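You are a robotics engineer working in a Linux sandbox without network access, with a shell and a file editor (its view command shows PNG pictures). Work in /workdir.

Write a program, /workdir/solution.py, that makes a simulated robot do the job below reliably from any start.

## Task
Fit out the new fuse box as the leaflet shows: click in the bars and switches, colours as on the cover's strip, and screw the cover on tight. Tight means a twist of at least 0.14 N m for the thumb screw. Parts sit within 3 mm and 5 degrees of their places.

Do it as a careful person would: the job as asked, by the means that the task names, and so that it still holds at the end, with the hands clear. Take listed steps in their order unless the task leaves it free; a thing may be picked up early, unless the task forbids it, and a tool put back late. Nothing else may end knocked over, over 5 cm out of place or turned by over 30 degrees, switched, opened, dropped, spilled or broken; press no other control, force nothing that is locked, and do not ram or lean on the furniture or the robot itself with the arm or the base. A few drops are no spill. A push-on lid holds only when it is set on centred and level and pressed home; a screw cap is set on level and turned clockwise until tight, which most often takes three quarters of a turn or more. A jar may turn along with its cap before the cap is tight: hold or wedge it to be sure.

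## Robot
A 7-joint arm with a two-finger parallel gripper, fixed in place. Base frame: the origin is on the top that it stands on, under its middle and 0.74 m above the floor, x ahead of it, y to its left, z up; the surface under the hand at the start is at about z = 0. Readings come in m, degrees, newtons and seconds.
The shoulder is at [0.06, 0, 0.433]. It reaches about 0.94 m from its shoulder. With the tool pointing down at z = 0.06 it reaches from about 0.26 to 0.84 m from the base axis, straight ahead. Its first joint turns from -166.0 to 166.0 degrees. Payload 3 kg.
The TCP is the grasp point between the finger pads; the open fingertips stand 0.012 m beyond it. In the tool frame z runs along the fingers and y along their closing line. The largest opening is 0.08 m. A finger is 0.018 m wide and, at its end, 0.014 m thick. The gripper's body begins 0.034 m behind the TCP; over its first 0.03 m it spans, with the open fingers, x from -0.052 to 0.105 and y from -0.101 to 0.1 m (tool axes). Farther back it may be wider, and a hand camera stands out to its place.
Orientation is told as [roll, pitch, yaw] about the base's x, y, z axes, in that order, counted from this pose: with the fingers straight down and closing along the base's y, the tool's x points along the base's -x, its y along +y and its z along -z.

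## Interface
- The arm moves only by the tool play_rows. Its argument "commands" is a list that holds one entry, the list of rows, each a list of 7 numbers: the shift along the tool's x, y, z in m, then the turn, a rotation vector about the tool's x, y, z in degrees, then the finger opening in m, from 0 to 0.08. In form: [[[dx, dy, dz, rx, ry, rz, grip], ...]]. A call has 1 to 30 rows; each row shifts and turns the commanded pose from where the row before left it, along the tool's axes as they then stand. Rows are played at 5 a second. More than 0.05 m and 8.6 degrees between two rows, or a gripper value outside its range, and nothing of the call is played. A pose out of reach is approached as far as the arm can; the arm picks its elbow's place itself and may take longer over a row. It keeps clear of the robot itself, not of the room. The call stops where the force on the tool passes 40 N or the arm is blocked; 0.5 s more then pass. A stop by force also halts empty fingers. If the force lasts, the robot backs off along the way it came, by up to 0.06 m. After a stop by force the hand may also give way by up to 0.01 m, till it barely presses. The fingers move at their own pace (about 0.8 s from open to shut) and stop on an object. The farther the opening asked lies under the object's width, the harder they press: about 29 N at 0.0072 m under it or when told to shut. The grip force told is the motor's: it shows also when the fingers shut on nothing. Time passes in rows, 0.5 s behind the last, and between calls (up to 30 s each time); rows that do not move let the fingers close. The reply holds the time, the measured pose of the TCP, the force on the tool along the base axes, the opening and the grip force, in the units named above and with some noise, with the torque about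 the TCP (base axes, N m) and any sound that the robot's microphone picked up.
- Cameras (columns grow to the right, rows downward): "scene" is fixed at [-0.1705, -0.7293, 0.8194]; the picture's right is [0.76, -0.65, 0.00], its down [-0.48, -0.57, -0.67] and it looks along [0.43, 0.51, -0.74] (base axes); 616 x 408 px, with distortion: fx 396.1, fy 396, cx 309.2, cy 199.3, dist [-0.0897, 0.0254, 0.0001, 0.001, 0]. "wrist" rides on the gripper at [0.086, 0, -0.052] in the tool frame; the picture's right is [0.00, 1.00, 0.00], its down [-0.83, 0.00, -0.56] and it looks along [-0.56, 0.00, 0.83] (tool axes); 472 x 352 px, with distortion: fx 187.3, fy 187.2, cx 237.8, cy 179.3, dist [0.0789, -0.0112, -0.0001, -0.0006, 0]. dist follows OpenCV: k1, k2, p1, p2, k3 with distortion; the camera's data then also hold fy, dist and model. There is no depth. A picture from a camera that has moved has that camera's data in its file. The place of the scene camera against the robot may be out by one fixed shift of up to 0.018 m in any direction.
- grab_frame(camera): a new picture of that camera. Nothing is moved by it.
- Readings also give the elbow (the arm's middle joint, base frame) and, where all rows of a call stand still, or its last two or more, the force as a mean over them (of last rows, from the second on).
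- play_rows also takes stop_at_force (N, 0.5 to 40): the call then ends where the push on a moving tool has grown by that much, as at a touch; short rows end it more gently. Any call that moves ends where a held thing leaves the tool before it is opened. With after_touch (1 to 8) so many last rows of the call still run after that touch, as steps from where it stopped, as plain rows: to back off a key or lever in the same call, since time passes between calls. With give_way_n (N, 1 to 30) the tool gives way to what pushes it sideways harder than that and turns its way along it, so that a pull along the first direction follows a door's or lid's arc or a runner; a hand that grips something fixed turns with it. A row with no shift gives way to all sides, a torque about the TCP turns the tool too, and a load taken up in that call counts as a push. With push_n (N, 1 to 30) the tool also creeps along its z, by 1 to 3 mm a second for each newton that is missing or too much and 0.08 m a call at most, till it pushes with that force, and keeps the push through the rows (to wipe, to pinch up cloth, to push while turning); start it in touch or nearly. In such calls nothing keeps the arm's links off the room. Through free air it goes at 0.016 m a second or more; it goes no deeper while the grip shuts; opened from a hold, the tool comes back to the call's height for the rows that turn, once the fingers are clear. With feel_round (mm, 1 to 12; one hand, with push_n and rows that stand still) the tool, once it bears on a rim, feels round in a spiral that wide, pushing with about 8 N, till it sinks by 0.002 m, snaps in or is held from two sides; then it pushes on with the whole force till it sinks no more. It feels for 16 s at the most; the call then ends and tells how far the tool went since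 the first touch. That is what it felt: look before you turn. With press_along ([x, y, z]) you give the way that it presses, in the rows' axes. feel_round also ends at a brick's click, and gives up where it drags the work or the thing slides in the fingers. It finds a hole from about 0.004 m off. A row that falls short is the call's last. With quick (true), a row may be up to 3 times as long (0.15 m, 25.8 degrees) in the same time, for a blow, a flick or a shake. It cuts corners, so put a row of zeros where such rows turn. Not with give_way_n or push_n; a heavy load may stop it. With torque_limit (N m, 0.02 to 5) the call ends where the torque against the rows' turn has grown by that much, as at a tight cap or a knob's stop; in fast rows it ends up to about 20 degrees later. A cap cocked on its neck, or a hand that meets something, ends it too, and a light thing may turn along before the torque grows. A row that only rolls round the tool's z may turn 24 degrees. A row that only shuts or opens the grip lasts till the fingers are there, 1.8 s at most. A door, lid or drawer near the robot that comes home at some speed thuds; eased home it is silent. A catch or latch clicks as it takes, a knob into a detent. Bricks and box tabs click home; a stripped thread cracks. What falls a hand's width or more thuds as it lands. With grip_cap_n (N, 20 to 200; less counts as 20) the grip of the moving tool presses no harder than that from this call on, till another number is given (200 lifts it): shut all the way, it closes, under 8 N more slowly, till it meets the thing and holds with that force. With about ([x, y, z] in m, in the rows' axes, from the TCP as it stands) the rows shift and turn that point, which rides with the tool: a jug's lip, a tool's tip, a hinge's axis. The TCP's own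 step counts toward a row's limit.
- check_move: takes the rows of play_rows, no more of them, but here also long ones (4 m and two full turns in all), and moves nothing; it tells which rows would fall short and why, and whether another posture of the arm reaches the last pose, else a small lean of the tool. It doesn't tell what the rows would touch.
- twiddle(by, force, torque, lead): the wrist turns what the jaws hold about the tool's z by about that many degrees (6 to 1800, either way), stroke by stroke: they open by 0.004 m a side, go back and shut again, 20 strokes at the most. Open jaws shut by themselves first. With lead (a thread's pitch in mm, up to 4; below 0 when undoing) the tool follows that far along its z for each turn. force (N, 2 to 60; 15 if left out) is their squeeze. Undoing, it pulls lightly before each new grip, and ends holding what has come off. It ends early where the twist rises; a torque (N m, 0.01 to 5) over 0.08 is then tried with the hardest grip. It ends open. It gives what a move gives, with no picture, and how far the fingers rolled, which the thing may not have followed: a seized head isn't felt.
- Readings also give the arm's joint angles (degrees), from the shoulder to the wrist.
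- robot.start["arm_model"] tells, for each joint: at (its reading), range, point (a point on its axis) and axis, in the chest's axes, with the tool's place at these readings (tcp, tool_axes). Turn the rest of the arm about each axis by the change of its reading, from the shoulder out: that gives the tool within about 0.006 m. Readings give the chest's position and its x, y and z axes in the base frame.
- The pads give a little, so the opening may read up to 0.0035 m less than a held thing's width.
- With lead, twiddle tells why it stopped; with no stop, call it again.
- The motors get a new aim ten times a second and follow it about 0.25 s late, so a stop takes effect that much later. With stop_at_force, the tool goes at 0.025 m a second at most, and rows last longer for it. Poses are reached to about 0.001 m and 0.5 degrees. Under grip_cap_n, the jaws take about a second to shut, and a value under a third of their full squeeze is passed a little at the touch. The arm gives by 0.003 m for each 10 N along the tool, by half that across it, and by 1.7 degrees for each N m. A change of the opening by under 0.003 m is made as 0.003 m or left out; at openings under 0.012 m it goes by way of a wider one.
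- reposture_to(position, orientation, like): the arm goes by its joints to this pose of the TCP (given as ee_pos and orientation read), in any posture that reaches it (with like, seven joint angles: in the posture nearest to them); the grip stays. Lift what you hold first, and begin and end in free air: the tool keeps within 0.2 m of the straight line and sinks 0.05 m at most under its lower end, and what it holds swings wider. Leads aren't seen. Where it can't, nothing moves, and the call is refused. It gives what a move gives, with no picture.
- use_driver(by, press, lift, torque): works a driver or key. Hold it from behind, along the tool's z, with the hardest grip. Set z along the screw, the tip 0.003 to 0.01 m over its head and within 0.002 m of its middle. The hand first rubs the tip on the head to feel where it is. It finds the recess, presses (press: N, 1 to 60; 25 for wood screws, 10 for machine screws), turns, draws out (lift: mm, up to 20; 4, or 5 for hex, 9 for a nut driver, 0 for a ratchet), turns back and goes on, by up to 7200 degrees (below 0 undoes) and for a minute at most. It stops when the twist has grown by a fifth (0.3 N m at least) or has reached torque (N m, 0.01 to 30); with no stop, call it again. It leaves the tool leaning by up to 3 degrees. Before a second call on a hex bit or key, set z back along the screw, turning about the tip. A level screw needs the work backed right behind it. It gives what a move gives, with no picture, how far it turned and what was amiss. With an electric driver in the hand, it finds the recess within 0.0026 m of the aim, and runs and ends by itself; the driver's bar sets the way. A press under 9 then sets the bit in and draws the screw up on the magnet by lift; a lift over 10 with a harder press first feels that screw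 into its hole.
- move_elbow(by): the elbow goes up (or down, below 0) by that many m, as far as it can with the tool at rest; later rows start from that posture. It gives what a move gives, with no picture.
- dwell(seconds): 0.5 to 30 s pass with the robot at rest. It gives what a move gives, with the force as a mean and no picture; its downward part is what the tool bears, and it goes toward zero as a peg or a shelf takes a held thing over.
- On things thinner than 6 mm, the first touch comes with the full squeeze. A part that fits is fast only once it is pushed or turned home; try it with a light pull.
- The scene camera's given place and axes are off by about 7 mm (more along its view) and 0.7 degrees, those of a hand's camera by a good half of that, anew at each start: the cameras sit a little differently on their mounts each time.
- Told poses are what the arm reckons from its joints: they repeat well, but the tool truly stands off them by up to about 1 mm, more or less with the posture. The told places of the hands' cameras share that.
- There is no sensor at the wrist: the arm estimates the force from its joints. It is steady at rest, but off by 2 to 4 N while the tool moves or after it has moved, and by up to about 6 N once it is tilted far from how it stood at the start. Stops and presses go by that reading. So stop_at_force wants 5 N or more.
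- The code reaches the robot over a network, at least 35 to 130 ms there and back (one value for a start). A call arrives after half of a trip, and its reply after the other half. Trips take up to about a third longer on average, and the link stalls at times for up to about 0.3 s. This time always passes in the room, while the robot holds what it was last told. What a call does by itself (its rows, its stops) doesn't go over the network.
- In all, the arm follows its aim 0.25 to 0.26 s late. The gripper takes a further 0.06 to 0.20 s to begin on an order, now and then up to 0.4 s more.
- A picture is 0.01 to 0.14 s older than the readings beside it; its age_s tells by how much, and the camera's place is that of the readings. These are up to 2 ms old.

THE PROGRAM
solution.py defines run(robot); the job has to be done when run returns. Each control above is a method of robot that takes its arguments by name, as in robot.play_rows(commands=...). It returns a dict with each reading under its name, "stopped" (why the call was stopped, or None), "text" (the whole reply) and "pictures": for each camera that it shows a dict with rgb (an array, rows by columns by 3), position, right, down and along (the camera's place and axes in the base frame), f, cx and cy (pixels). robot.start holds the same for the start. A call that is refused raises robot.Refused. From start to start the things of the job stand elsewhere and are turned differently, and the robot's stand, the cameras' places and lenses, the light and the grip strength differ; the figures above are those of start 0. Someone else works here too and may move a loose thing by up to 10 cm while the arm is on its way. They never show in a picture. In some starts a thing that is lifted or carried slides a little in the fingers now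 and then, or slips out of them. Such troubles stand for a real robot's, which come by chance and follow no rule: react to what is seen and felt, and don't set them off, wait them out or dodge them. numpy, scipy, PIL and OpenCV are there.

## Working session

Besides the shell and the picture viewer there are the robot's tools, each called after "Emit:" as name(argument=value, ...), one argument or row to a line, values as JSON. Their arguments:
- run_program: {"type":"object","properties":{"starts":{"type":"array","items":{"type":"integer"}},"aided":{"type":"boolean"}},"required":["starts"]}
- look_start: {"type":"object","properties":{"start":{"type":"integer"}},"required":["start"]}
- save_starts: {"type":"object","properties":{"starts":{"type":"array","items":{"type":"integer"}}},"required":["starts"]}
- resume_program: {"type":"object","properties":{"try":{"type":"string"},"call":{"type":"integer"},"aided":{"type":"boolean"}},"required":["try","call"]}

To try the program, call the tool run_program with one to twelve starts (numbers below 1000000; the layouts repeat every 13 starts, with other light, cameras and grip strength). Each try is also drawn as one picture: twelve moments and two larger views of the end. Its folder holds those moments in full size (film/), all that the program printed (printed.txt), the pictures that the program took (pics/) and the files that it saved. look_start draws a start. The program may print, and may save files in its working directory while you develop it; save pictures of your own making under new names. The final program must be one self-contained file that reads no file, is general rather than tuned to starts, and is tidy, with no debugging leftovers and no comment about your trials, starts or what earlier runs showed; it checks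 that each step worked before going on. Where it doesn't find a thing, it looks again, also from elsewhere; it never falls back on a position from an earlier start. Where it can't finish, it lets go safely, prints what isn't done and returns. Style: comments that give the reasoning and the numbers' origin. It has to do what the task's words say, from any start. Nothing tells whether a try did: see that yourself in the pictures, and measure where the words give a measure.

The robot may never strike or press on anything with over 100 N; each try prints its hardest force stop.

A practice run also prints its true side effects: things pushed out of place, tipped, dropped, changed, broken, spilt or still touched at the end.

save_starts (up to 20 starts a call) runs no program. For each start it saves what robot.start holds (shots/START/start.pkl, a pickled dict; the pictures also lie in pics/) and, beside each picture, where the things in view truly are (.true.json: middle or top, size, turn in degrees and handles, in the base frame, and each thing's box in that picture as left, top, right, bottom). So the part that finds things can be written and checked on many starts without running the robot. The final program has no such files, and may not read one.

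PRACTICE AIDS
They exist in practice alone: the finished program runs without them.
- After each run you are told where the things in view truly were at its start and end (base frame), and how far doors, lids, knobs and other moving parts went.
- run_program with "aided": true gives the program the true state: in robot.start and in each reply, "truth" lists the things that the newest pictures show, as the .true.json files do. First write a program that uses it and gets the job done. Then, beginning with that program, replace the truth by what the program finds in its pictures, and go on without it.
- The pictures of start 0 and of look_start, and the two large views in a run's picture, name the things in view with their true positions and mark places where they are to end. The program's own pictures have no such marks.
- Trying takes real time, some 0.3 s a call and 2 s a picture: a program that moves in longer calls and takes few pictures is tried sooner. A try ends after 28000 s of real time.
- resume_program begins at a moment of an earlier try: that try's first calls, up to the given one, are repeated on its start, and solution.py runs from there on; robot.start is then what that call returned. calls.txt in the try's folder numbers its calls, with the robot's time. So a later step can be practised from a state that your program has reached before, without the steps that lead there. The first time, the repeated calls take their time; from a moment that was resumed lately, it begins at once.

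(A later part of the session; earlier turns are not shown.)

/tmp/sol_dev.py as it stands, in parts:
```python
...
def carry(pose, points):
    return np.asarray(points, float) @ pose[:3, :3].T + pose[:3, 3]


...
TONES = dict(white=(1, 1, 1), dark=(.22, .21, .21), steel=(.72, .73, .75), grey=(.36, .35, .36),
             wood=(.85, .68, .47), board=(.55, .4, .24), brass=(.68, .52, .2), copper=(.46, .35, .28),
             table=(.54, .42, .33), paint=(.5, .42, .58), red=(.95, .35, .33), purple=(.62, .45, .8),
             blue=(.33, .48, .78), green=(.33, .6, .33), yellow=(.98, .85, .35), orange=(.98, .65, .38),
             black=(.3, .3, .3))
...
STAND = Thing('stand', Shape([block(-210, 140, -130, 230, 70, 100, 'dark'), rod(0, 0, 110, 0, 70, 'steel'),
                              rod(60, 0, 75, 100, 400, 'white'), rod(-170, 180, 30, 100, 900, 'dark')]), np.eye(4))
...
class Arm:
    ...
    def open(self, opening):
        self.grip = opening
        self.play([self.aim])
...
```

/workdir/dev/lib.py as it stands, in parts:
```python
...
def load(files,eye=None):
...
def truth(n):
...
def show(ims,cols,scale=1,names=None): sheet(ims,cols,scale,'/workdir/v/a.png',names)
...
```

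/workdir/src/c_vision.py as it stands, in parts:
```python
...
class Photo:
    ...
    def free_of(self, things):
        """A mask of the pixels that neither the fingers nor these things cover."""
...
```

```bash
cd /workdir; cat src/c_vision.py
```

```text
# ------------------------------------------------------------------ pictures

class Eye:
    """What all wrist pictures share: the camera's told mount and the correction found for it."""

    def __init__(self, mount):
        self.mount, self.fix = mount, np.eye(4)


def camera_pose(picture):
    pose = shift(*np.array(picture['position']) * 1000)
    pose[:3, :3] = Rotation.from_matrix(np.array([picture[k] for k in ('right', 'down', 'along')]).T).as_matrix()
    return pose


class Photo:
    """A wrist picture, scaled so that white is about 1 in each colour."""

    def __init__(self, picture, eye, opening):
        self.eye, self.told = eye, camera_pose(picture)
        self.tool = self.told @ inverse(eye.mount)
        self.focal = np.array([picture['f'], picture.get('fy', picture['f'])])
        self.centre = np.array([picture['cx'], picture['cy']])
        self.lens = np.array(picture.get('dist', np.zeros(5)))[:4]
        # Drawn a little too large, the fingers also cover the blur round their outline.
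        self.fingers = Thing('fingers', finger_shape(opening, 1.2), self.tool)
        rgb = np.asarray(picture['rgb'], np.float32)
        self.size = np.array(rgb.shape[1::-1])
        # The fingers and the kit are white, so the brightest unclipped pixels give the light's colour.
        pixels = cv2.blur(rgb, (3, 3))[::2, ::2].reshape(-1, 3)
        darkest = np.where(pixels.max(1) < 250, pixels.min(1), 0)
        self.image = rgb / np.median(pixels[darkest >= np.percentile(darkest, 96)], 0).clip(1)

    @property
    def pose(self):
        return self.told @ self.eye.fix

    def project(self, points):
        local = carry(inverse(self.pose), points)
        x, y = (local[..., k] / np.maximum(local[..., 2], 1e-3) for k in (0, 1))
        r2 = np.minimum(x * x + y * y, 4)
        k1, k2, p1, p2 = self.lens
        radial = 1 + k1 * r2 + k2 * r2 * r2
        return self.centre + self.focal * np.stack([x * radial + 2 * p1 * x * y + p2 * (r2 + 2 * x * x),
                                                    y * radial + 2 * p2 * x * y + p1 * (r2 + 2 * y * y)], -1)

    def inside(self, pixels, border=3):
        return ((pixels > border) & (pixels < self.size - 1 - border)).all(-1)

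    def free_of(self, things):
        """A mask of the pixels that neither the fingers nor these things cover."""
        mask = np.ones(self.image.shape[:2], np.float32)
        for thing in (self.fingers, *things):
            for corners in thing.shape.corners:
                points = carry(thing.pose, corners)
                ahead = carry(inverse(self.pose), points)[:, 2] > 5
                if ahead.sum() > 2:
                    pixels = self.project(points[ahead]).clip(-3000, 3000)
                    cv2.fillConvexPoly(mask, cv2.convexHull(np.round(pixels).astype(np.int32)), 0)
        return mask

    def sample(self, pixels, image=None):
        pixels = pixels.astype(np.float32)
        return cv2.remap(self.image if image is None else image, pixels[..., 0], pixels[..., 1],
                         cv2.INTER_CUBIC, borderMode=cv2.BORDER_REPLICATE)


def render(origin, rays, things):
    """Distance, expected colour, surface normal and index of the thing (-1: the table) along each ray."""
    depth = origin[2] / np.maximum(-rays[:, 2], 1e-3) + 5
    colour, normal = np.tile(TONES['table'], (len(rays), 1)), np.tile((0., 0., 1.), (len(rays), 1))
    which = np.full(len(rays), -1)
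    for index, thing in enumerate(things):
        offset = thing.middle - origin
        close = np.nonzero(offset @ offset - np.maximum(rays @ offset, 0) ** 2 < thing.shape.radius ** 2 + 1)[0]
        if len(close):
            reach, plane = thing.shape.trace(carry(inverse(thing.pose), origin), rays[close] @ thing.pose[:3, :3])
            nearer = reach < depth[close]
            hit, plane = close[nearer], plane[nearer]
            depth[hit], which[hit] = reach[nearer], index
            normal[hit] = thing.shape.normals[plane] @ thing.pose[:3, :3].T
            # The light comes from above: sides show about 70 % as bright as tops.
            colour[hit] = thing.shape.tones[plane] * (.7 + .3 * normal[hit, 2:].clip(0))
    return depth, colour, normal, which


class Outline:
    """The edge points of a thing that a photo should show, and how the colour changes across each."""

    def __init__(self, photo, thing, others, spacing=3.0):
        self.photo, self.thing = photo, thing
        shape, origin = thing.shape, photo.pose[:3, 3]
        points, tangents = carry(thing.pose, shape.points), shape.tangents @ thing.pose[:3, :3].T
        pixels = photo.project(points)
        stretch = np.linalg.norm(photo.project(points + tangents) - pixels, axis=1)
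        stride = np.maximum(1, np.round(spacing / EDGE_STEP / np.maximum(stretch, .05)))
        keep = np.nonzero(photo.inside(pixels, 5) & (shape.ranks % stride == 0) & (stretch > .1))[0]
        points, tangents = points[keep], tangents[keep]
        reach = np.linalg.norm(points - origin, axis=1)
        rays = unit(points - origin)
        # One ray to the edge itself and one most of a pixel to either side of it.
        across = unit(np.cross(rays, tangents))
        aside = across * .7 / photo.focal[0]
        depth, colour, normal, which = (part.reshape(3, len(keep), *part.shape[1:]) for part in render(
            origin, unit(np.concatenate([rays, rays - aside, rays + aside])), [thing, photo.fingers, *others]))
        change = colour[2] - colour[1]
        plain = (abs(change).max(1) < .05) & ((normal[1] * normal[2]).sum(1) > .8) & (abs(depth[1] - depth[2]) < 4 + reach / 80)
        blocked = (depth[0] < reach - .8) | ((which != 0) & (depth < reach)).any(0) | (which == 1).any(0)
        good = ~plain & ~blocked & (which[1:] == 0).any(0)
        self.points, self.tangents = shape.points[keep[good]], shape.tangents[keep[good]]
        # Shadows change brightness more than hue, so the hue's share of a change counts for more.
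        self.across, self.change = across[good], (change - .7 * change.mean(1, keepdims=True))[good]
        # Between like colours only shading marks an edge, and it may go either way.
        tones = colour / (.7 + .3 * normal[..., 2:].clip(0))
        self.strong = (np.linalg.norm([tones[2] - tones[1], change], axis=2).min(0) > .27 * tones[1:].mean((0, 2)) + .05)[good]

    def match(self, radius):
        """Look for each edge within radius pixels along its normal."""
        photo, pose = self.photo, self.thing.pose
        points = carry(pose, self.points)
        pixels = photo.project(points)
        along = unit(photo.project(points + self.tangents @ pose[:3, :3].T) - pixels)
        self.normals = along[:, ::-1] * (1, -1)
        self.normals *= np.sign(((photo.project(points + self.across) - pixels) * self.normals).sum(1))[:, None]
        steps = np.arange(-radius - 1.5, radius + 1.51, .5)
        line = pixels[:, None] + steps[:, None] * self.normals[:, None]
        profile = sum(photo.sample(line + k * along[:, None]) for k in (-1, 0, 1)) / 3
        # The lens blurs light, not pixel values; squaring undoes the gamma that would shift each edge.
        level = profile.mean((1, 2), keepdims=True)
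        slope = (profile[:, 2:] ** 2 - profile[:, :-2] ** 2) / (2 * level * (level + .3) + .01)
        slope = np.where(self.strong[:, None], (slope * unit(self.change)[:, None]).sum(2), np.linalg.norm(slope, axis=2))
        before, peak, after, steps = slope[:, :-2], slope[:, 1:-1], slope[:, 2:], steps[2:-2]
        merit = np.where((peak >= before) & (peak > after), peak * np.exp(-.5 * (steps / (.6 * radius)) ** 2), -1)
        best = np.arange(len(points)), merit.argmax(1)
        before, peak, after = before[best], peak[best], after[best]
        self.offsets = steps[best[1]] + .25 * (before - after) / np.minimum(before - 2 * peak + after, -1e-6)
        self.found = (merit[best] > 0) & (peak > .045)
        self.weights = self.found * np.where(self.strong, 1, .4) * np.clip(peak / .15, 0, 1)
        self.targets = pixels + self.offsets[:, None] * self.normals

    def equations(self):
        """Misses in pixels and their rates of change with the thing's and the camera's six motions."""
        photo, pose = self.photo, self.thing.pose
        points = carry(pose, self.points)
        pixels = photo.project(points)
        pull = np.stack([((photo.project(points + step) - pixels) * self.normals).sum(1) * 10
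                         for step in np.eye(3) / 10], 1)
        rates = [np.c_[push, np.radians(np.cross(local, push))] for push, local in (
            (pull @ pose[:3, :3], self.points), (-pull @ photo.pose[:3, :3], carry(inverse(photo.pose), points)))]
        return ((pixels - self.targets) * self.normals).sum(1), *rates


# How far each of a thing's six motions (mm and degrees, in the base frame) is expected to be off.
ON_TABLE = (30, 30, .5, .05, .05, 15)


def fit(things, photos, others=(), slack=ON_TABLE, radii=(5, 3, 2, 2), calibrate=False, frame=np.eye(4)):
    """Move the things (and, to calibrate, the camera on its mount) until their edges lie on those in the photos.

    slack counts along the axes of frame. Returns for each thing the share of its clear edges
    that was found within a pixel, and their number."""
    eye, count = photos[0].eye, len(things)
    homes = [thing.pose for thing in things]
    stiffness = np.r_[np.tile(1 / np.array(slack, float) ** 2, count), np.array([8., 8, 8, 1, 1, 1]) ** -2 if calibrate else [1e9] * 6]
    axes = [np.kron(np.eye(2), home[:3, :3].T @ frame[:3, :3]) for home in homes]
    start, state = eye.fix, np.zeros(6 * count + 6)
    for index, radius in enumerate(radii):
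        if index in (0, len(radii) // 2):
            outlines = [(k, Outline(photo, thing, [t for t in (*things, *others) if t is not thing]))
                        for k, thing in enumerate(things) for photo in photos
                        if photo.inside(photo.project(carry(thing.pose, thing.shape.points[::20]))).any()]
            outlines = [(k, outline) for k, outline in outlines if len(outline.points)]
        for _, outline in outlines:
            outline.match(radius)
        for _ in range(3):
            matrix, vector = np.diag(stiffness), stiffness * state
            for k, outline in outlines:
                miss, own, camera = outline.equations()
                rates = np.c_[own @ axes[k], camera]
                # Neighbouring points err alike, so each counts as good to about a pixel only.
                weights = outline.weights / (1 + (miss / max(.4, radius / 4)) ** 2)
                slots = np.r_[6 * k:6 * k + 6, 6 * count:6 * count + 6]
                matrix[np.ix_(slots, slots)] += rates.T @ (rates * weights[:, None])
                vector[slots] += rates.T @ (miss * weights)
            state -= np.linalg.solve(matrix, vector)
            for k, thing in enumerate(things):
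                thing.pose = homes[k] @ untwist(axes[k] @ state[6 * k:6 * k + 6])
            if calibrate:
                eye.fix = start @ untwist(state[-6:])
    hits, totals = np.zeros(count), np.zeros(count)
    for k, outline in outlines:
        outline.match(2)
        hits[k] += (outline.strong & outline.found & (abs(outline.offsets) < 1)).sum()
        totals[k] += outline.strong.sum()
    return hits / np.maximum(totals, 1), totals


def shade(rgb):
    """Colours as brightness and two hue numbers, weighted so that a shadow changes them little."""
    level = rgb.mean(-1).clip(0) + .15
    return np.stack([.4 * np.log(level), (rgb[..., 0] - rgb[..., 1]) / level, (rgb[..., 1] - rgb[..., 2]) / level], -1)


def affinity(rgb, tone):
    """1 for the tone, 0 for the table's colour and for others as far from it."""
    wanted = shade(np.array(TONES[tone]) * .9)
    return (1.2 - np.linalg.norm(shade(rgb) - wanted, axis=-1)
            / np.linalg.norm(shade(np.array(TONES['table']) * .9) - wanted)).clip(0, 1)


def colours_of(thing, tone, photos, others):
    """The colours that each photo shows where the thing should have this tone."""
    steps = np.arange(-thing.shape.radius, thing.shape.radius, max(1.5, thing.shape.radius / 30))
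    found = []
    for photo in photos:
        origin = photo.pose[:3, 3]
        right = unit(np.cross(thing.middle - origin, photo.pose[:3, 1]))
        points = thing.middle + steps[:, None, None] * unit(np.cross(thing.middle - origin, right)) + steps[:, None] * right
        pixels = photo.project(points)
        inside = photo.inside(pixels)
        if inside.any():
            _, colour, _, which = render(origin, unit(points[inside] - origin), [thing, photo.fingers, *others])
            chosen = (which == 0) & (abs(unit(colour) - unit(np.array(TONES[tone]))).max(1) < 1e-4)
            if chosen.sum() > 8:
                found.append(photo.sample(pixels)[inside][chosen])
    return found


def hue_cost(samples, tone):
    """How badly the colours seen fit a tone. Glare adds white, so the most colourful view counts."""
    def hue(rgb):
        return np.stack([rgb[..., 0] - rgb[..., 1], rgb[..., 1] - rgb[..., 2]], -1) / (rgb.mean(-1, keepdims=True) + .2)
    seen = max((hue(colours).mean(0) for colours in samples), key=np.linalg.norm, default=np.zeros(2))
    strength = min(np.linalg.norm(seen) / .25, 1)
    if tone == 'black':
        return strength
    return (1 - strength) * .7 + min(strength * np.linalg.norm(unit(seen) - unit(hue(np.array(TONES[tone])))), 1.2)


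def square_grid(centre, count, cell, z):
    steps = np.arange(-count, count + 1) * cell
    x, y = np.meshgrid(centre[0] + steps, centre[1] + steps)
    return np.stack([x, y, np.full_like(x, z)], -1)


def traits(rgb, tone):
    """Three numbers for each pixel: how like the tone it is, and the direction of any edge through it.

    Directions are doubled, so an edge reads the same whichever side the shadow darkens."""
    rgb = np.float32(rgb)
    across, down = (cv2.Sobel(shade(cv2.GaussianBlur(rgb, (0, 0), .6)) * np.float32((1.6, 1, 1)), -1, *order, scale=1 / 8) for order in ((1, 0), (0, 1)))
    xx, yy, xy = ((a * b).sum(-1) for a, b in ((across, across), (down, down), (across, down)))
    strength = xx + yy + .05 ** 2
    return cv2.GaussianBlur(np.float32(np.stack([.6 * affinity(rgb, tone), (xx - yy) / strength, 2 * xy / strength], -1)), (0, 0), 1)


class Finder:
    """Looks for a model at every turn about z: photos are laid flat at its height and correlated with it as drawn."""

    def __init__(self, model, photos, others):
        self.model, self.tone = model, model.shape.tone
        # Standing upright, the kit's parts look nearly the same after half a turn.
        self.yaws = range(0, 180 if model.pose[2, 2] > .99 else 360, 10)
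        points = carry(model.pose, model.shape.points)
        self.level = min(.75 * points[:, 2].max(), 52) if points[:, 2].max() < 100 else 0
        self.extent = np.linalg.norm(points[points[:, 2] < 100, :2], axis=1).max() + 20
        self.cell = float(np.clip(self.extent / 22, 3, 9))
        self.layers = [(photo, photo.free_of(others), cv2.GaussianBlur(photo.image, (0, 0), self.cell / 6))
                       for photo in photos]

    def peaks(self, centre, reach):
        """Scores and poses of the best matches within reach of centre."""
        half, span = math.ceil(self.extent / self.cell) + 2, math.ceil(reach / self.cell)
        grid, patch = (square_grid(centre, count, self.cell, self.level) for count in (half + span, half))
        views = []
        for photo, mask, image in self.layers:
            pixels = photo.project(grid)
            free = cv2.erode(np.float32(photo.sample(pixels, mask) * photo.inside(pixels) > .5), np.ones((3, 3)))
            origin = photo.pose[:3, 3]
            steepness = -unit(grid[half + span, half + span] - origin)[2]
            if free.mean() * steepness > .08:
                views.append((free.mean() * steepness ** 2, origin, free, free[..., None] * traits(photo.sample(pixels, image), self.tone)))
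        views = sorted(views, key=lambda view: -view[0])[:3]
        # A tile without the tone, or without edges, holds nothing.
        if not any(((seen[..., 0] > .2) & (np.hypot(seen[..., 1], seen[..., 2]) > .3))[half // 2:-half // 2, half // 2:-half // 2].sum() > 15
                   for *_, seen in views):
            return []

        def slide(image, kernel):
            return cv2.matchTemplate(image, kernel, cv2.TM_CCORR)

        best, best_yaw = np.zeros((2, 2 * span + 1, 2 * span + 1))
        for yaw in self.yaws:
            thing = self.model.at(upright(*centre[:2], yaw) @ self.model.pose)
            joint = seen_spread = drawn_spread = whole = 0
            for _, origin, free, seen in views:
                _, colour, _, which = render(origin, unit(patch - origin).reshape(-1, 3), [thing])
                drawn = traits(colour.reshape(patch.shape) * .9, self.tone)
                rim = cv2.dilate(np.float32(which == 0).reshape(patch.shape[:2]), np.ones((5, 5)))
                drawn[..., 0] -= (drawn[..., 0] * rim).sum() / rim.sum()
                drawn *= rim[..., None]
                count, power = slide(free, rim) + 1e-3, (drawn * drawn).sum(-1)
                total = slide(seen[..., 0].copy(), rim)
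                joint += slide(seen, drawn) - total * slide(free, drawn[..., 0].copy()) / count
                seen_spread += slide((seen * seen).sum(-1), rim) - total * total / count + .02 * count
                drawn_spread += slide(free, power)
                whole = max(whole, power.sum())
            # The added share of one whole view keeps a glimpse of a corner from scoring high.
            score = joint / np.sqrt(seen_spread.clip(1e-3) * (drawn_spread.clip(0) + .3 * whole + 1e-3))
            best_yaw[score > best] = yaw
            best = np.maximum(best, score)
        rows, columns = np.nonzero((best == cv2.dilate(best, np.ones((5, 5)))) & (best > .25))
        return [(best[r, c], upright(*grid[r + half, c + half, :2], best_yaw[r, c]) @ self.model.pose)
                for r, c in zip(rows, columns)]

    def search(self, centre, reach):
        """The same over a wide area, tile by tile, since the view of a thing changes with its place."""
        tile = min(reach, 1.4 * self.extent)
        steps = np.arange(-round(reach / tile / 2 - .01), round(reach / tile / 2 - .01) + 1) * 2 * tile
        found = [peak for x in steps for y in steps if math.hypot(x, y) < reach + tile
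                 for peak in self.peaks((centre[0] + x, centre[1] + y), tile)]
        return sorted(found, key=lambda peak: -peak[0])
```

```bash
cd /workdir; cat src/d_arm.py src/e_bench.py; cat dev/lib.py dev/t7.py dev/e8.py
```

```text
# ------------------------------------------------------------------ the arm

FINGERS_DOWN = turn(y=180)
SHOULDER = np.array([60.0, 0.0, 433.0])
TRAVEL_Z = 178.0


class Trouble(Exception):
    """A step did not work as planned."""


def tool_pose(x, y, z, yaw, lean=0.0):
    """Fingers down, turned by yaw; a lean above 0 swings the camera's side of the hand up."""
    return upright(x, y, yaw, z) @ turn(y=lean) @ FINGERS_DOWN


def to_polar(pose):
    """A tool pose as seen from the first joint: azimuth, radius, height, tilt (2 numbers), spin.

    The spin is about the last joint's angle, negated, which runs from -119 to 209 degrees."""
    x, y, z = pose[:3, 3] - SHOULDER * (1, 1, 0)
    azimuth = math.degrees(math.atan2(y, x))
    local = turn(z=-azimuth) @ pose @ FINGERS_DOWN
    axis = np.cross((0, 0, 1), local[:3, 2])
    tilt = unit(axis) * math.degrees(math.atan2(np.linalg.norm(axis), local[2, 2]))
    return np.array([azimuth, math.hypot(x, y), z, tilt[0], tilt[1], wrap(yaw_of(turn(*-tilt) @ local), 45)])


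def from_polar(polar):
    azimuth, radius, z, tilt_x, tilt_y, spin = polar
    return (shift(*SHOULDER[:2]) @ turn(z=azimuth) @ shift(radius, 0, z) @ turn(tilt_x, tilt_y)
            @ turn(z=spin) @ FINGERS_DOWN)


class Arm:
    """The robot's controls in terms of absolute tool poses in mm."""

    def __init__(self, robot):
        self.robot = robot
        self.read(robot.start)
        self.aim, self.grip = self.pose, self.width

    def read(self, reply):
        self.reply = reply
        self.pose = shift(*np.array(reply['ee_pos']) * 1000)
        self.pose[:3, :3] = Rotation.from_euler('xyz', reply['orientation'], degrees=True).as_matrix()
        self.pose = self.pose @ FINGERS_DOWN
        self.width = reply['width'] * 1000
        self.heard = str(reply.get('heard') or '')

    def rows(self, poses, start):
        steps = [twist(inverse(a) @ b) for a, b in zip([start] + poses, poses)]
        return [[*(float(v) for v in np.round(step[:3] / 1000, 6)),
                 *(float(v) for v in np.where(abs(step[3:]) > 1e-4, step[3:], 0)), self.grip / 1000] for step in steps]

    def play(self, poses, **options):
        """Go through the poses; tells whether the last one was reached."""
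        heard = ''
        for first in range(0, len(poses), 30):
            part = poses[first:first + 30]
            self.read(self.robot.play_rows(commands=[self.rows(part, self.aim)], **options))
            self.heard = heard = heard + self.heard
            distance, angle = apart(part[-1], self.pose)
            if self.reply['stopped'] or distance > 4 or angle > 3:
                self.aim = self.pose
                return False
            # Rows count from the commanded pose, on which the arm lands with some scatter,
            # so a reading corrects the reckoned aim only in part.
            self.aim = blend(part[-1], self.pose, .25)
        return True

    def straight(self, goal, start=None, step=45.0):
        start = self.aim if start is None else start
        distance, angle = apart(start, goal)
        count = max(1, math.ceil(distance / step), math.ceil(angle / 8))
        return [blend(start, goal, k / count) for k in range(1, count + 1)]

    def arc(self, start, goal):
        """Poses from start to goal round the first joint."""
        a, b = to_polar(start), to_polar(goal)
        for count in itertools.count(1):
            poses = [from_polar(a + (b - a) * k / count) for k in range(1, count)] + [goal]
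            steps = np.array([apart(p, q) for p, q in zip([start] + poses, poses)])
            if (steps.max(0) < (47, 8.3)).all():
                return poses

    def open(self, opening):
        self.grip = opening
        self.play([self.aim])
# ------------------------------------------------------------------ what lies on the bench

NARROW, WIDE = 'breaker', 'wide switch'
SWITCH_COLOURS = {NARROW: ('blue', 'black', 'green', 'yellow', 'orange'), WIDE: ('red', 'purple')}
# One model for each kind of thing, as it stands at the start, and how many the kit has.
MODELS = {model.name: model for model in (
    Thing('box', box_shape(), np.eye(4)), Thing('cover', cover_shape(), np.eye(4)),
    Thing('leaflet', leaflet_shape(), turn(x=60)), Thing('screw rack', rack_shape(), np.eye(4)),
    Thing('neutral bar', bar_shape('blue'), np.eye(4)), Thing('earth bar', bar_shape('green'), np.eye(4)),
    Thing('busbar', busbar_shape(), np.eye(4)), Thing(WIDE, breaker_shape(2), np.eye(4)),
    Thing(NARROW, breaker_shape(1), np.eye(4)))}
KIT = {**dict.fromkeys(MODELS, 1), WIDE: 2, NARROW: 8}


def candidates(model, photos, others, centre, reach, most=6):
    """Things like the model that the photos show round centre, each with the evidence for it."""
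    found = []
    finder = Finder(model, photos, others)
    coarse = round(finder.cell * 1.3)
    for _, pose in finder.search(centre, reach)[:most]:
        if finder.cell > 5:
            pose = max(finder.peaks(pose[:2, 3], 40), key=lambda peak: peak[0], default=(0, pose))[1]
        for flip in (0, 180) if len(finder.yaws) < 36 else (0,):
            thing = model.at(pose @ turn(z=flip))
            (share,), (count,) = fit([thing], photos, others, radii=(coarse, .7 * coarse, 3, 2, 2))
            # Clutter matches up to about 45 % of a model's edges, the real thing 60 % and more.
            evidence = (share - .5) * math.sqrt(count)
            if evidence > 1:
                colours = colours_of(thing, model.shape.tone, photos, others)
                if colours and np.median(affinity(np.concatenate(colours), model.shape.tone)) > .3:
                    found.append((evidence, thing))
    return found


class Bench:
    """The things that have been found, kept up to date from wrist photos."""

    def __init__(self):
        self.things = []

    def named(self, *names):
        return [thing for thing in self.things if thing.name in names]

    def but(self, *things):
        return [STAND] + [thing for thing in self.things if thing not in things]

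    def missing(self, names=KIT):
        return [name for name in names if len(self.named(name)) < KIT[name]]

    def discover(self, names, photos, centre=(400, 0), reach=700):
        """Add what the photos show of the kinds still missing, the surest first."""
        found = [pair for name in self.missing(names) for pair in candidates(
            MODELS[name], photos, self.but(), centre, reach, 4 + 5 * (KIT[name] - len(self.named(name))))]
        for evidence, thing in sorted(found, key=lambda pair: -pair[0]):
            if self.missing([thing.name]) and all(gap(thing, other) > -2 for other in self.but()):
                thing.evidence = evidence
                self.things.append(thing)


"""offline helpers: exec the sources, load saved photos and truth"""
import glob,pickle,json,sys,time,os
_src=''.join(open(f).read() for f in sorted(glob.glob('/workdir/src/[a-z]_*.py')))
open('/tmp/sol_dev.py','w').write(_src)
exec(compile(_src,'/tmp/sol_dev.py','exec'))
np.set_printoptions(precision=2,suppress=True,linewidth=170)
MOUNT=np.eye(4);MOUNT[:3,:3]=Rotation.from_matrix(np.array([[0,1,0],[-.827,0,-.5622],[-.5622,0,.827]]).T).as_matrix();MOUNT[:3,3]=86.5,0,-52
def load(files,eye=None):
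    out=[]
    for f in files:
        d=pickle.load(open(f,'rb'))
        if 'pose' not in d:
            d['pose']=shift(*np.array(d['ee'])*1000);d['pose'][:3,:3]=Rotation.from_euler('xyz',d['ori'],degrees=True).as_matrix();d['pose']=d['pose']@FINGERS_DOWN;d['width']*=1000
        if eye is None: eye=Eye(inverse(d['pose'])@camera_pose(d['pic']))
        p=Photo(d['pic'],eye,d['width']);p.name=f.split('/')[-1][:-4];p.d=d;out.append(p)
    return out
def truth(n):
    out=[]
    for t in json.load(open(f'/workdir/shots/{n%13}/pics/000_scene.true.json'))['things']:
        T=upright(t['centre'][0]*1000,t['centre'][1]*1000,t['yaw']);nm=t['name']
        if nm=='back box': out.append(Thing('box',box_shape(),T))
        elif nm=='front cover': out.append(Thing('cover',cover_shape(),T))
        elif nm=='busbar': out.append(Thing(nm,busbar_shape(),T))
        elif nm.endswith(' bar'): out.append(Thing(nm,bar_shape(BAR_SEATS[nm][3]),T))
        elif nm=='thumb screw':
            if not any(o.name=='rack' for o in out): out+= [Thing('rack',rack_shape(),T@shift(25)),Thing('screw',screw_shape(),T@shift(0,0,8)),Thing('screw',screw_shape(),T@shift(50,0,8))]
        elif nm=='screw rack': pass
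        else:
            c={'mains':'red','trip':'purple'}.get(nm.split()[0],nm.split()[0])
            out.append(Thing('switch',breaker_shape(2 if c in('red','purple') else 1,c),T,c))
    return out
def draw(photo,things,sc=3,crop=None,at=None,others=()):
    im=cv2.resize(np.ascontiguousarray((photo.image[:,:,::-1]*215).clip(0,255).astype(np.uint8)),None,fx=sc,fy=sc,interpolation=cv2.INTER_CUBIC)
    for t in things:
        o=Outline(photo,t,[x for x in (*things,*others) if x is not t],spacing=2)
        if not len(o.points): continue
        o.match(2);uv=photo.project(carry(t.pose,o.points))
        for q,s,f,off in zip((uv+.5)*sc-.5,o.strong,o.found,o.offsets):
            cv2.circle(im,(int(q[0]*8),int(q[1]*8)),7,((0,255,0) if f and abs(off)<1 else (0,0,255)) if s else (255,200,0),-1,cv2.LINE_AA,3)
    if crop:
        c=photo.project(things[0].middle if at is None else np.array(at,float))*sc; im=cv2.getRectSubPix(im,(crop,crop) if np.isscalar(crop) else crop,(float(c[0]),float(c[1])))
    return im
from sheet import sheet
def show(ims,cols,scale=1,names=None): sheet(ims,cols,scale,'/workdir/v/a.png',names)
def pv(T): return np.r_[T[:3,3],yaw_of(T)].round(2)
def edge_report(thing,photos,others=(),least=12,thr=.25):
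    sh=thing.shape;eid=np.cumsum(np.r_[0,np.diff(sh.ranks)!=1]);key={tuple(p.round(3))+tuple(t.round(2)):e for p,t,e in zip(sh.points,sh.tangents,eid)}
    rows={};bias=[]
    for ph in photos:
        o=Outline(ph,thing,others,spacing=2)
        if not len(o.points): continue
        o.match(3);m,a,_=o.equations()
        for i in np.nonzero(o.weights>.15)[0]:
            rows.setdefault(key[tuple(o.points[i].round(3))+tuple(o.tangents[i].round(2))],[]).append((*a[i,:3],m[i],o.strong[i]))
            if o.strong[i]: bias.append(m[i]*np.sign(o.change[i].sum()))
    print('bias toward dark px',np.median(bias).round(3))
    for e,r in rows.items():
        r=np.array(r)
        if len(r)<least: continue
        d=np.zeros(3)
        for _ in range(8):
            w=1/(1+((r[:,3]+r[:,:3]@d)/.3)**2);d=-np.linalg.solve(r[:,:3].T@(r[:,:3]*w[:,None])+np.eye(3)*.3,r[:,:3].T@(w*r[:,3]))
        P=sh.points[eid==e]
        if np.linalg.norm(d)>thr: print(P.mean(0),'t',sh.tangents[eid==e][0].round(0),'n',len(r),'S' if r[:,4].mean()>.5 else '-','move',d,'fit',w.mean().round(2))
import lib;from lib import *
F=pickle.load(open('fits010.pkl','rb'))
for n in map(int,sys.argv[1:]):
    ph=load(sorted(glob.glob(f'/workdir/runs/010_start{n}/ring*.pkl')));T=truth(n);t0=time.time()
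    b=Bench();b.discover(['box','cover'],ph);t1=time.time()
    ph[0].eye.fix=F[n][0];fit(b.things,ph,[STAND])
    b.discover(['leaflet'],ph);t2=time.time()
    b.discover(KIT,ph);t3=time.time()
    o=[]
    for t in b.things:
        k=min(T[:16],key=lambda x:np.linalg.norm((x.pose-t.pose)[:2,3]));d=np.linalg.norm((k.pose-t.pose)[:2,3]);a=abs(wrap(yaw_of(k.pose)-yaw_of(t.pose)))
        if t.name in('busbar','earth bar','neutral bar','screw rack'): a=min(a,180-a)
        if t.name=='leaflet': o.append(f'leaflet {pv(t.pose)} {t.evidence:.1f}');continue
        c=''
        if t.name in SWITCH_COLOURS:
            sm=colours_of(t,'paint',ph,b.but(t));c=min(SWITCH_COLOURS[t.name],key=lambda c:hue_cost(sm,c));c='' if c==k.colour else f'!{c}/{k.colour}'
        o.append(f'{t.name[:3]} {t.evidence:.1f}'+(f' BAD {d:.0f}mm {a:.0f}d' if d>7 or a>4 else '')+c)
    print(n,f'{t1-t0:.0f}+{t2-t1:.0f}+{t3-t2:.0f}s missing',b.missing(),len(b.named(NARROW)),' | '.join(o))
import pickle
def save(arm,name):
    r=arm.robot.grab_frame(camera='wrist')
    pickle.dump(dict(pic=dict(r['pictures']['wrist']),pose=arm.pose,truth=arm.robot.start.get('truth'),width=arm.width),open(name+'.pkl','wb'))
def run(robot):
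    arm=Arm(robot);arm.grip=0.0
    az=[-70,-28,14,56,98]
    if to_polar(arm.pose)[0]>14: az=az[::-1]
    def to(T):
        ok=arm.play(arm.arc(arm.aim,T));print(ok,to_polar(arm.pose).round(1),arm.reply['joint angles'],arm.reply['clock'],arm.reply['stopped'])
    for i,a in enumerate(az):
        to(from_polar([a,420,340,0,25,0]));save(arm,f'ring{i}')
    for i,a in enumerate(az[::-1][:]):
        to(from_polar([a+(-21 if az[0]<0 else 21),380,330,0,5,0]));save(arm,f'far{i}')
    pickle.dump(robot.start,open('start.pkl','wb'))
```

View /workdir/start0/pics/000_scene.png

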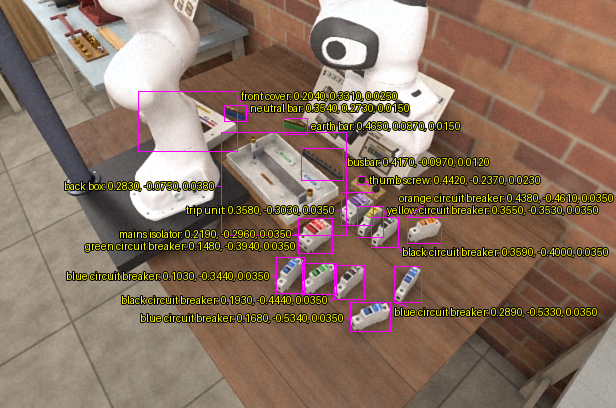

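```bash
cd /workdir; ls; ls runs | tail; ls dev; cat shots/0/pics/000_scene.true.json | head -c 2500; cat dev/sheet.py
```

```text
dev
pics
runs
shots
solution.py
src
start0
v
010_start15
010_start16
010_start17
010_start18
010_start19
010_start20
010_start21
010_start22
010_start23
010_start24
base.py
boxpar.pkl
c1.py
c2.py
c3.py
e1.py
e2.py
e3.py
e4.py
e5.py
e6.py
e7.py
e8.py
fits010.pkl
fix11.npy
h11.npy
h11b.npy
lib.py
sheet.py
t1.py
t2.py
t3.py
t4.py
t5.py
t6.py
t7.py
vis0.py
{"time_s": 0.0, "things": [{"name": "back box", "centre": [0.283, -0.075, 0.038], "size": [0.335, 0.2, 0.076], "yaw": -92.0, "tilt": 0, "foot_top_z": [0.0, 0.076], "box": [221, 132, 346, 235]}, {"name": "front cover", "centre": [0.204, 0.331, 0.025], "size": [0.3, 0.17, 0.05], "yaw": -80.0, "tilt": 0, "foot_top_z": [0.0, 0.05], "box": [138, 91, 237, 151]}, {"name": "busbar", "centre": [0.417, -0.097, 0.012], "size": [0.162, 0.012, 0.023], "yaw": -86.0, "tilt": 0, "foot_top_z": [0.0, 0.023], "box": [301, 148, 343, 180]}, {"name": "earth bar", "centre": [0.465, 0.087, 0.015], "size": [0.08, 0.012, 0.03], "yaw": -67.0, "tilt": 0, "foot_top_z": [0.0, 0.03], "box": [283, 118, 307, 134]}, {"name": "neutral bar", "centre": [0.354, 0.273, 0.015], "size": [0.08, 0.012, 0.03], "yaw": -72.0, "tilt": 0, "foot_top_z": [0.0, 0.03], "box": [224, 105, 246, 121]}, {"name": "mains isolator", "centre": [0.219, -0.296, 0.035], "size": [0.036, 0.082, 0.07], "yaw": -86.0, "tilt": 0, "foot_top_z": [0.0, 0.07], "box": [298, 218, 332, 253]}, {"name": "trip unit", "centre": [0.358, -0.303, 0.035], "size": [0.036, 0.082, 0.07], "yaw": -90.0, "tilt": 0, "foot_top_z": [0.0, 0.07], "box": [341, 192, 373, 225]}, {"name": "black circuit breaker", "centre": [0.359, -0.4, 0.035], "size": [0.018, 0.082, 0.07], "yaw": -85.0, "tilt":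 0, "foot_top_z": [0.0, 0.07], "box": [371, 217, 398, 247]}, {"name": "blue circuit breaker", "centre": [0.103, -0.344, 0.035], "size": [0.018, 0.082, 0.07], "yaw": -75.0, "tilt": 0, "foot_top_z": [0.0, 0.07], "box": [276, 257, 304, 293]}, {"name": "blue circuit breaker", "centre": [0.289, -0.533, 0.035], "size": [0.018, 0.082, 0.07], "yaw": -78.0, "tilt": 0, "foot_top_z": [0.0, 0.07], "box": [394, 266, 421, 302]}, {"name": "black circuit breaker", "centre": [0.193, -0.444, 0.035], "size": [0.018, 0.082, 0.07], "yaw": -85.0, "tilt": 0, "foot_top_z": [0.0, 0.07], "box": [334, 265, 364, 299]}, {"name": "yellow circuit breaker", "centre": [0.355, -0.353, 0.035], "size": [0.018, 0.082, 0.07], "yaw": -79.0, "tilt": 0, "foot_top_z": [0.0, 0.07], "box": [357, 206, 383, 237]}, {"name": "blue circuit breaker", "centre": [0.168, -0.534, 0.035], "size": [0.018, 0.082, 0.07], "yaw": -107.0, "tilt": 0, "foot_top_z": [0.0, 0.07], "box": [350, 302, 390, 331]}, {"name": "orange circuit breaker", "centre": [0.438, -0.461, 0.035], "size": [0.018, 0.082, 0.07], "yaw": -108.0, "tilt": 0, "foot_top_z": [0.0, 0.07], "box": [407, 217, 441, 243]}, {"name": "green circuit breaker", "centrimport cv2,numpy as np,pickle,sys,glob,os
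def load(f):
    if f.endswith('.pkl'): return pickle.load(open(f,'rb'))['pic']['rgb'][:,:,::-1]
    return cv2.imread(f)
def sheet(ims,cols,scale,out,names=None):
    ims=[cv2.resize(np.ascontiguousarray(i),None,fx=scale,fy=scale,interpolation=cv2.INTER_CUBIC if scale>=1 else cv2.INTER_AREA) for i in ims]
    h=max(i.shape[0] for i in ims);w=max(i.shape[1] for i in ims)
    ims=[cv2.copyMakeBorder(i,0,h-i.shape[0],0,w-i.shape[1],cv2.BORDER_CONSTANT) for i in ims]
    if names:
        for i,n in zip(ims,names): cv2.putText(i,n,(3,14),0,0.5,(0,255,255),1,cv2.LINE_AA)
    while len(ims)%cols: ims.append(np.zeros_like(ims[0]))
    cv2.imwrite(out,np.vstack([np.hstack(ims[k:k+cols]) for k in range(0,len(ims),cols)]))
if __name__=='__main__':
    cols=int(sys.argv[1]);scale=float(sys.argv[2]);fs=sys.argv[3:]
    sheet([load(f) for f in fs],cols,scale,'/workdir/v/a.png',[os.path.basename(f)[:-4] for f in fs])
```

```bash
cd /workdir/dev; cat > map.py <<'E'
import lib;from lib import *
def topmap(things,sc=.42,title=''):
    W=int(1100*sc);H=int(1500*sc)
    im=np.full((W,H,3),90,np.uint8)
    def px(p): return np.c_[(800-p[:,1])*sc,(950-p[:,0])*sc]
    items=[(carry(t.pose,c),t,p[3]) for t in things for c,p in zip(t.shape.corners,t.shape.prisms)]
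    for pts,t,tone in sorted(items,key=lambda i:i[0][:,2].max()):
        if tone=='paint' and t.colour: tone=t.colour
        h=cv2.convexHull(np.round(px(pts)*8).astype(np.int32));cv2.fillConvexPoly(im,h,tuple(int(255*c) for c in TONES[tone][::-1]),cv2.LINE_AA,3)
    for r in (220,785): cv2.circle(im,(int(800*sc),int(890*sc)),int(r*sc),(0,255,255),1,cv2.LINE_AA)
    cv2.putText(im,title,(3,14),0,0.5,(0,255,255),1,cv2.LINE_AA)
    return im
if __name__=='__main__':
    show([topmap([STAND]+truth(n),.33,str(n)) for n in (0,1,2,3,4,5,6,7,8,9,10,11)],3)
E
python map.py; python - <<'E'
import pickle
F=pickle.load(open('/workdir/dev/fits010.pkl','rb'));print(type(F[13]),len(F[13]),[type(x) for x in F[13]])
E
```

```text
<class 'tuple'> 2 [<class 'numpy.ndarray'>, <class 'list'>]
```

View /workdir/v/a.png

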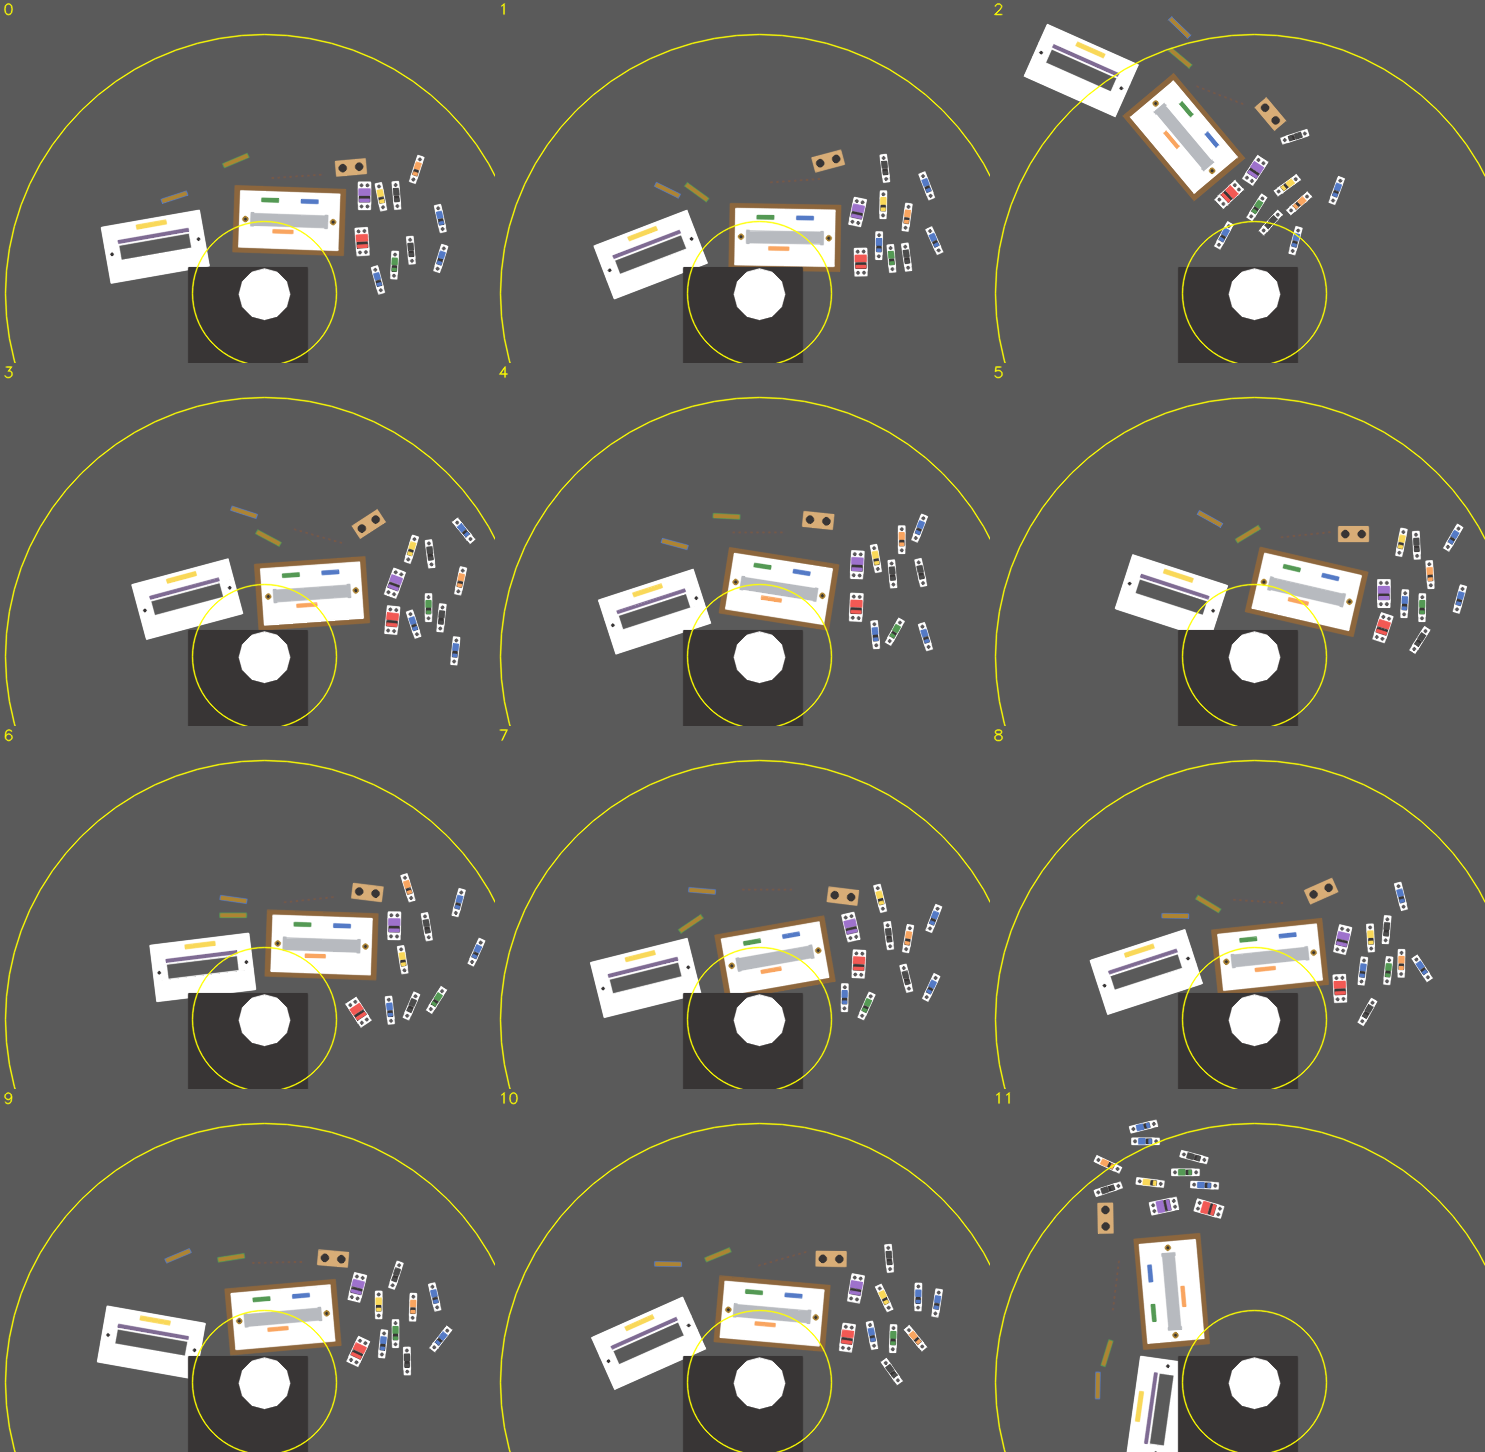

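```bash
cd /workdir/dev; ls ../runs/006_start11 ../runs/009_start11 ../runs/005_start11 | tr '\n' ' '; cat > t8.py <<'E'
import lib;from lib import *
F=pickle.load(open('fits010.pkl','rb'))
ims=[]
for f,fx in (('../runs/010_start16/ring1.pkl',F[16][0]),('../runs/010_start18/ring2.pkl',F[18][0]),(sorted(glob.glob('../runs/005_start11/*.pkl'))[3],np.load('fix11.npy')),(sorted(glob.glob('../runs/009_start11/*.pkl'))[1],np.load('fix11.npy'))):
    p=load([f])[0];p.eye.fix=fx
    im=cv2.resize((p.image[:,:,::-1]*215).clip(0,255).astype(np.uint8),None,fx=1.5,fy=1.5)
    m=cv2.resize(p.free_of([]),None,fx=1.5,fy=1.5)<.5
    c,_=cv2.findContours(m.astype(np.uint8),0,1);cv2.drawContours(im,c,-1,(0,0,255),1);ims.append(im)
show(ims,2)
E
python t8.py
```

```text
../runs/005_start11: box00.pkl box01.pkl box02.pkl box03.pkl box04.pkl box05.pkl box06.pkl box07.pkl box08.pkl box09.pkl box10.pkl box11.pkl box12.pkl box13.pkl brk00.pkl brk01.pkl brk02.pkl brk03.pkl brk04.pkl brk05.pkl brk06.pkl brk07.pkl brk08.pkl brk09.pkl calls.txt cov00.pkl cov01.pkl cov02.pkl cov03.pkl cov04.pkl cov05.pkl film film.png pics printed.txt sm00.pkl sm01.pkl sm02.pkl sm03.pkl sm04.pkl sm05.pkl sm06.pkl sm07.pkl sm08.pkl sm09.pkl sm10.pkl solution.py  ../runs/006_start11: calls.txt film film.png g0.pkl g1.pkl g10.pkl g2.pkl g3.pkl g4.pkl g5.pkl g6.pkl g7.pkl g8.pkl g9.pkl pics printed.txt solution.py  ../runs/009_start11: calls.txt film film.png hblu.pkl hgre.pkl hmai.pkl htri.pkl hyel.pkl iblu.pkl igre.pkl imai.pkl itri.pkl iyel.pkl jblu.pkl jgre.pkl jmai.pkl jtri.pkl jyel.pkl pics printed.txt solution.py 
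```

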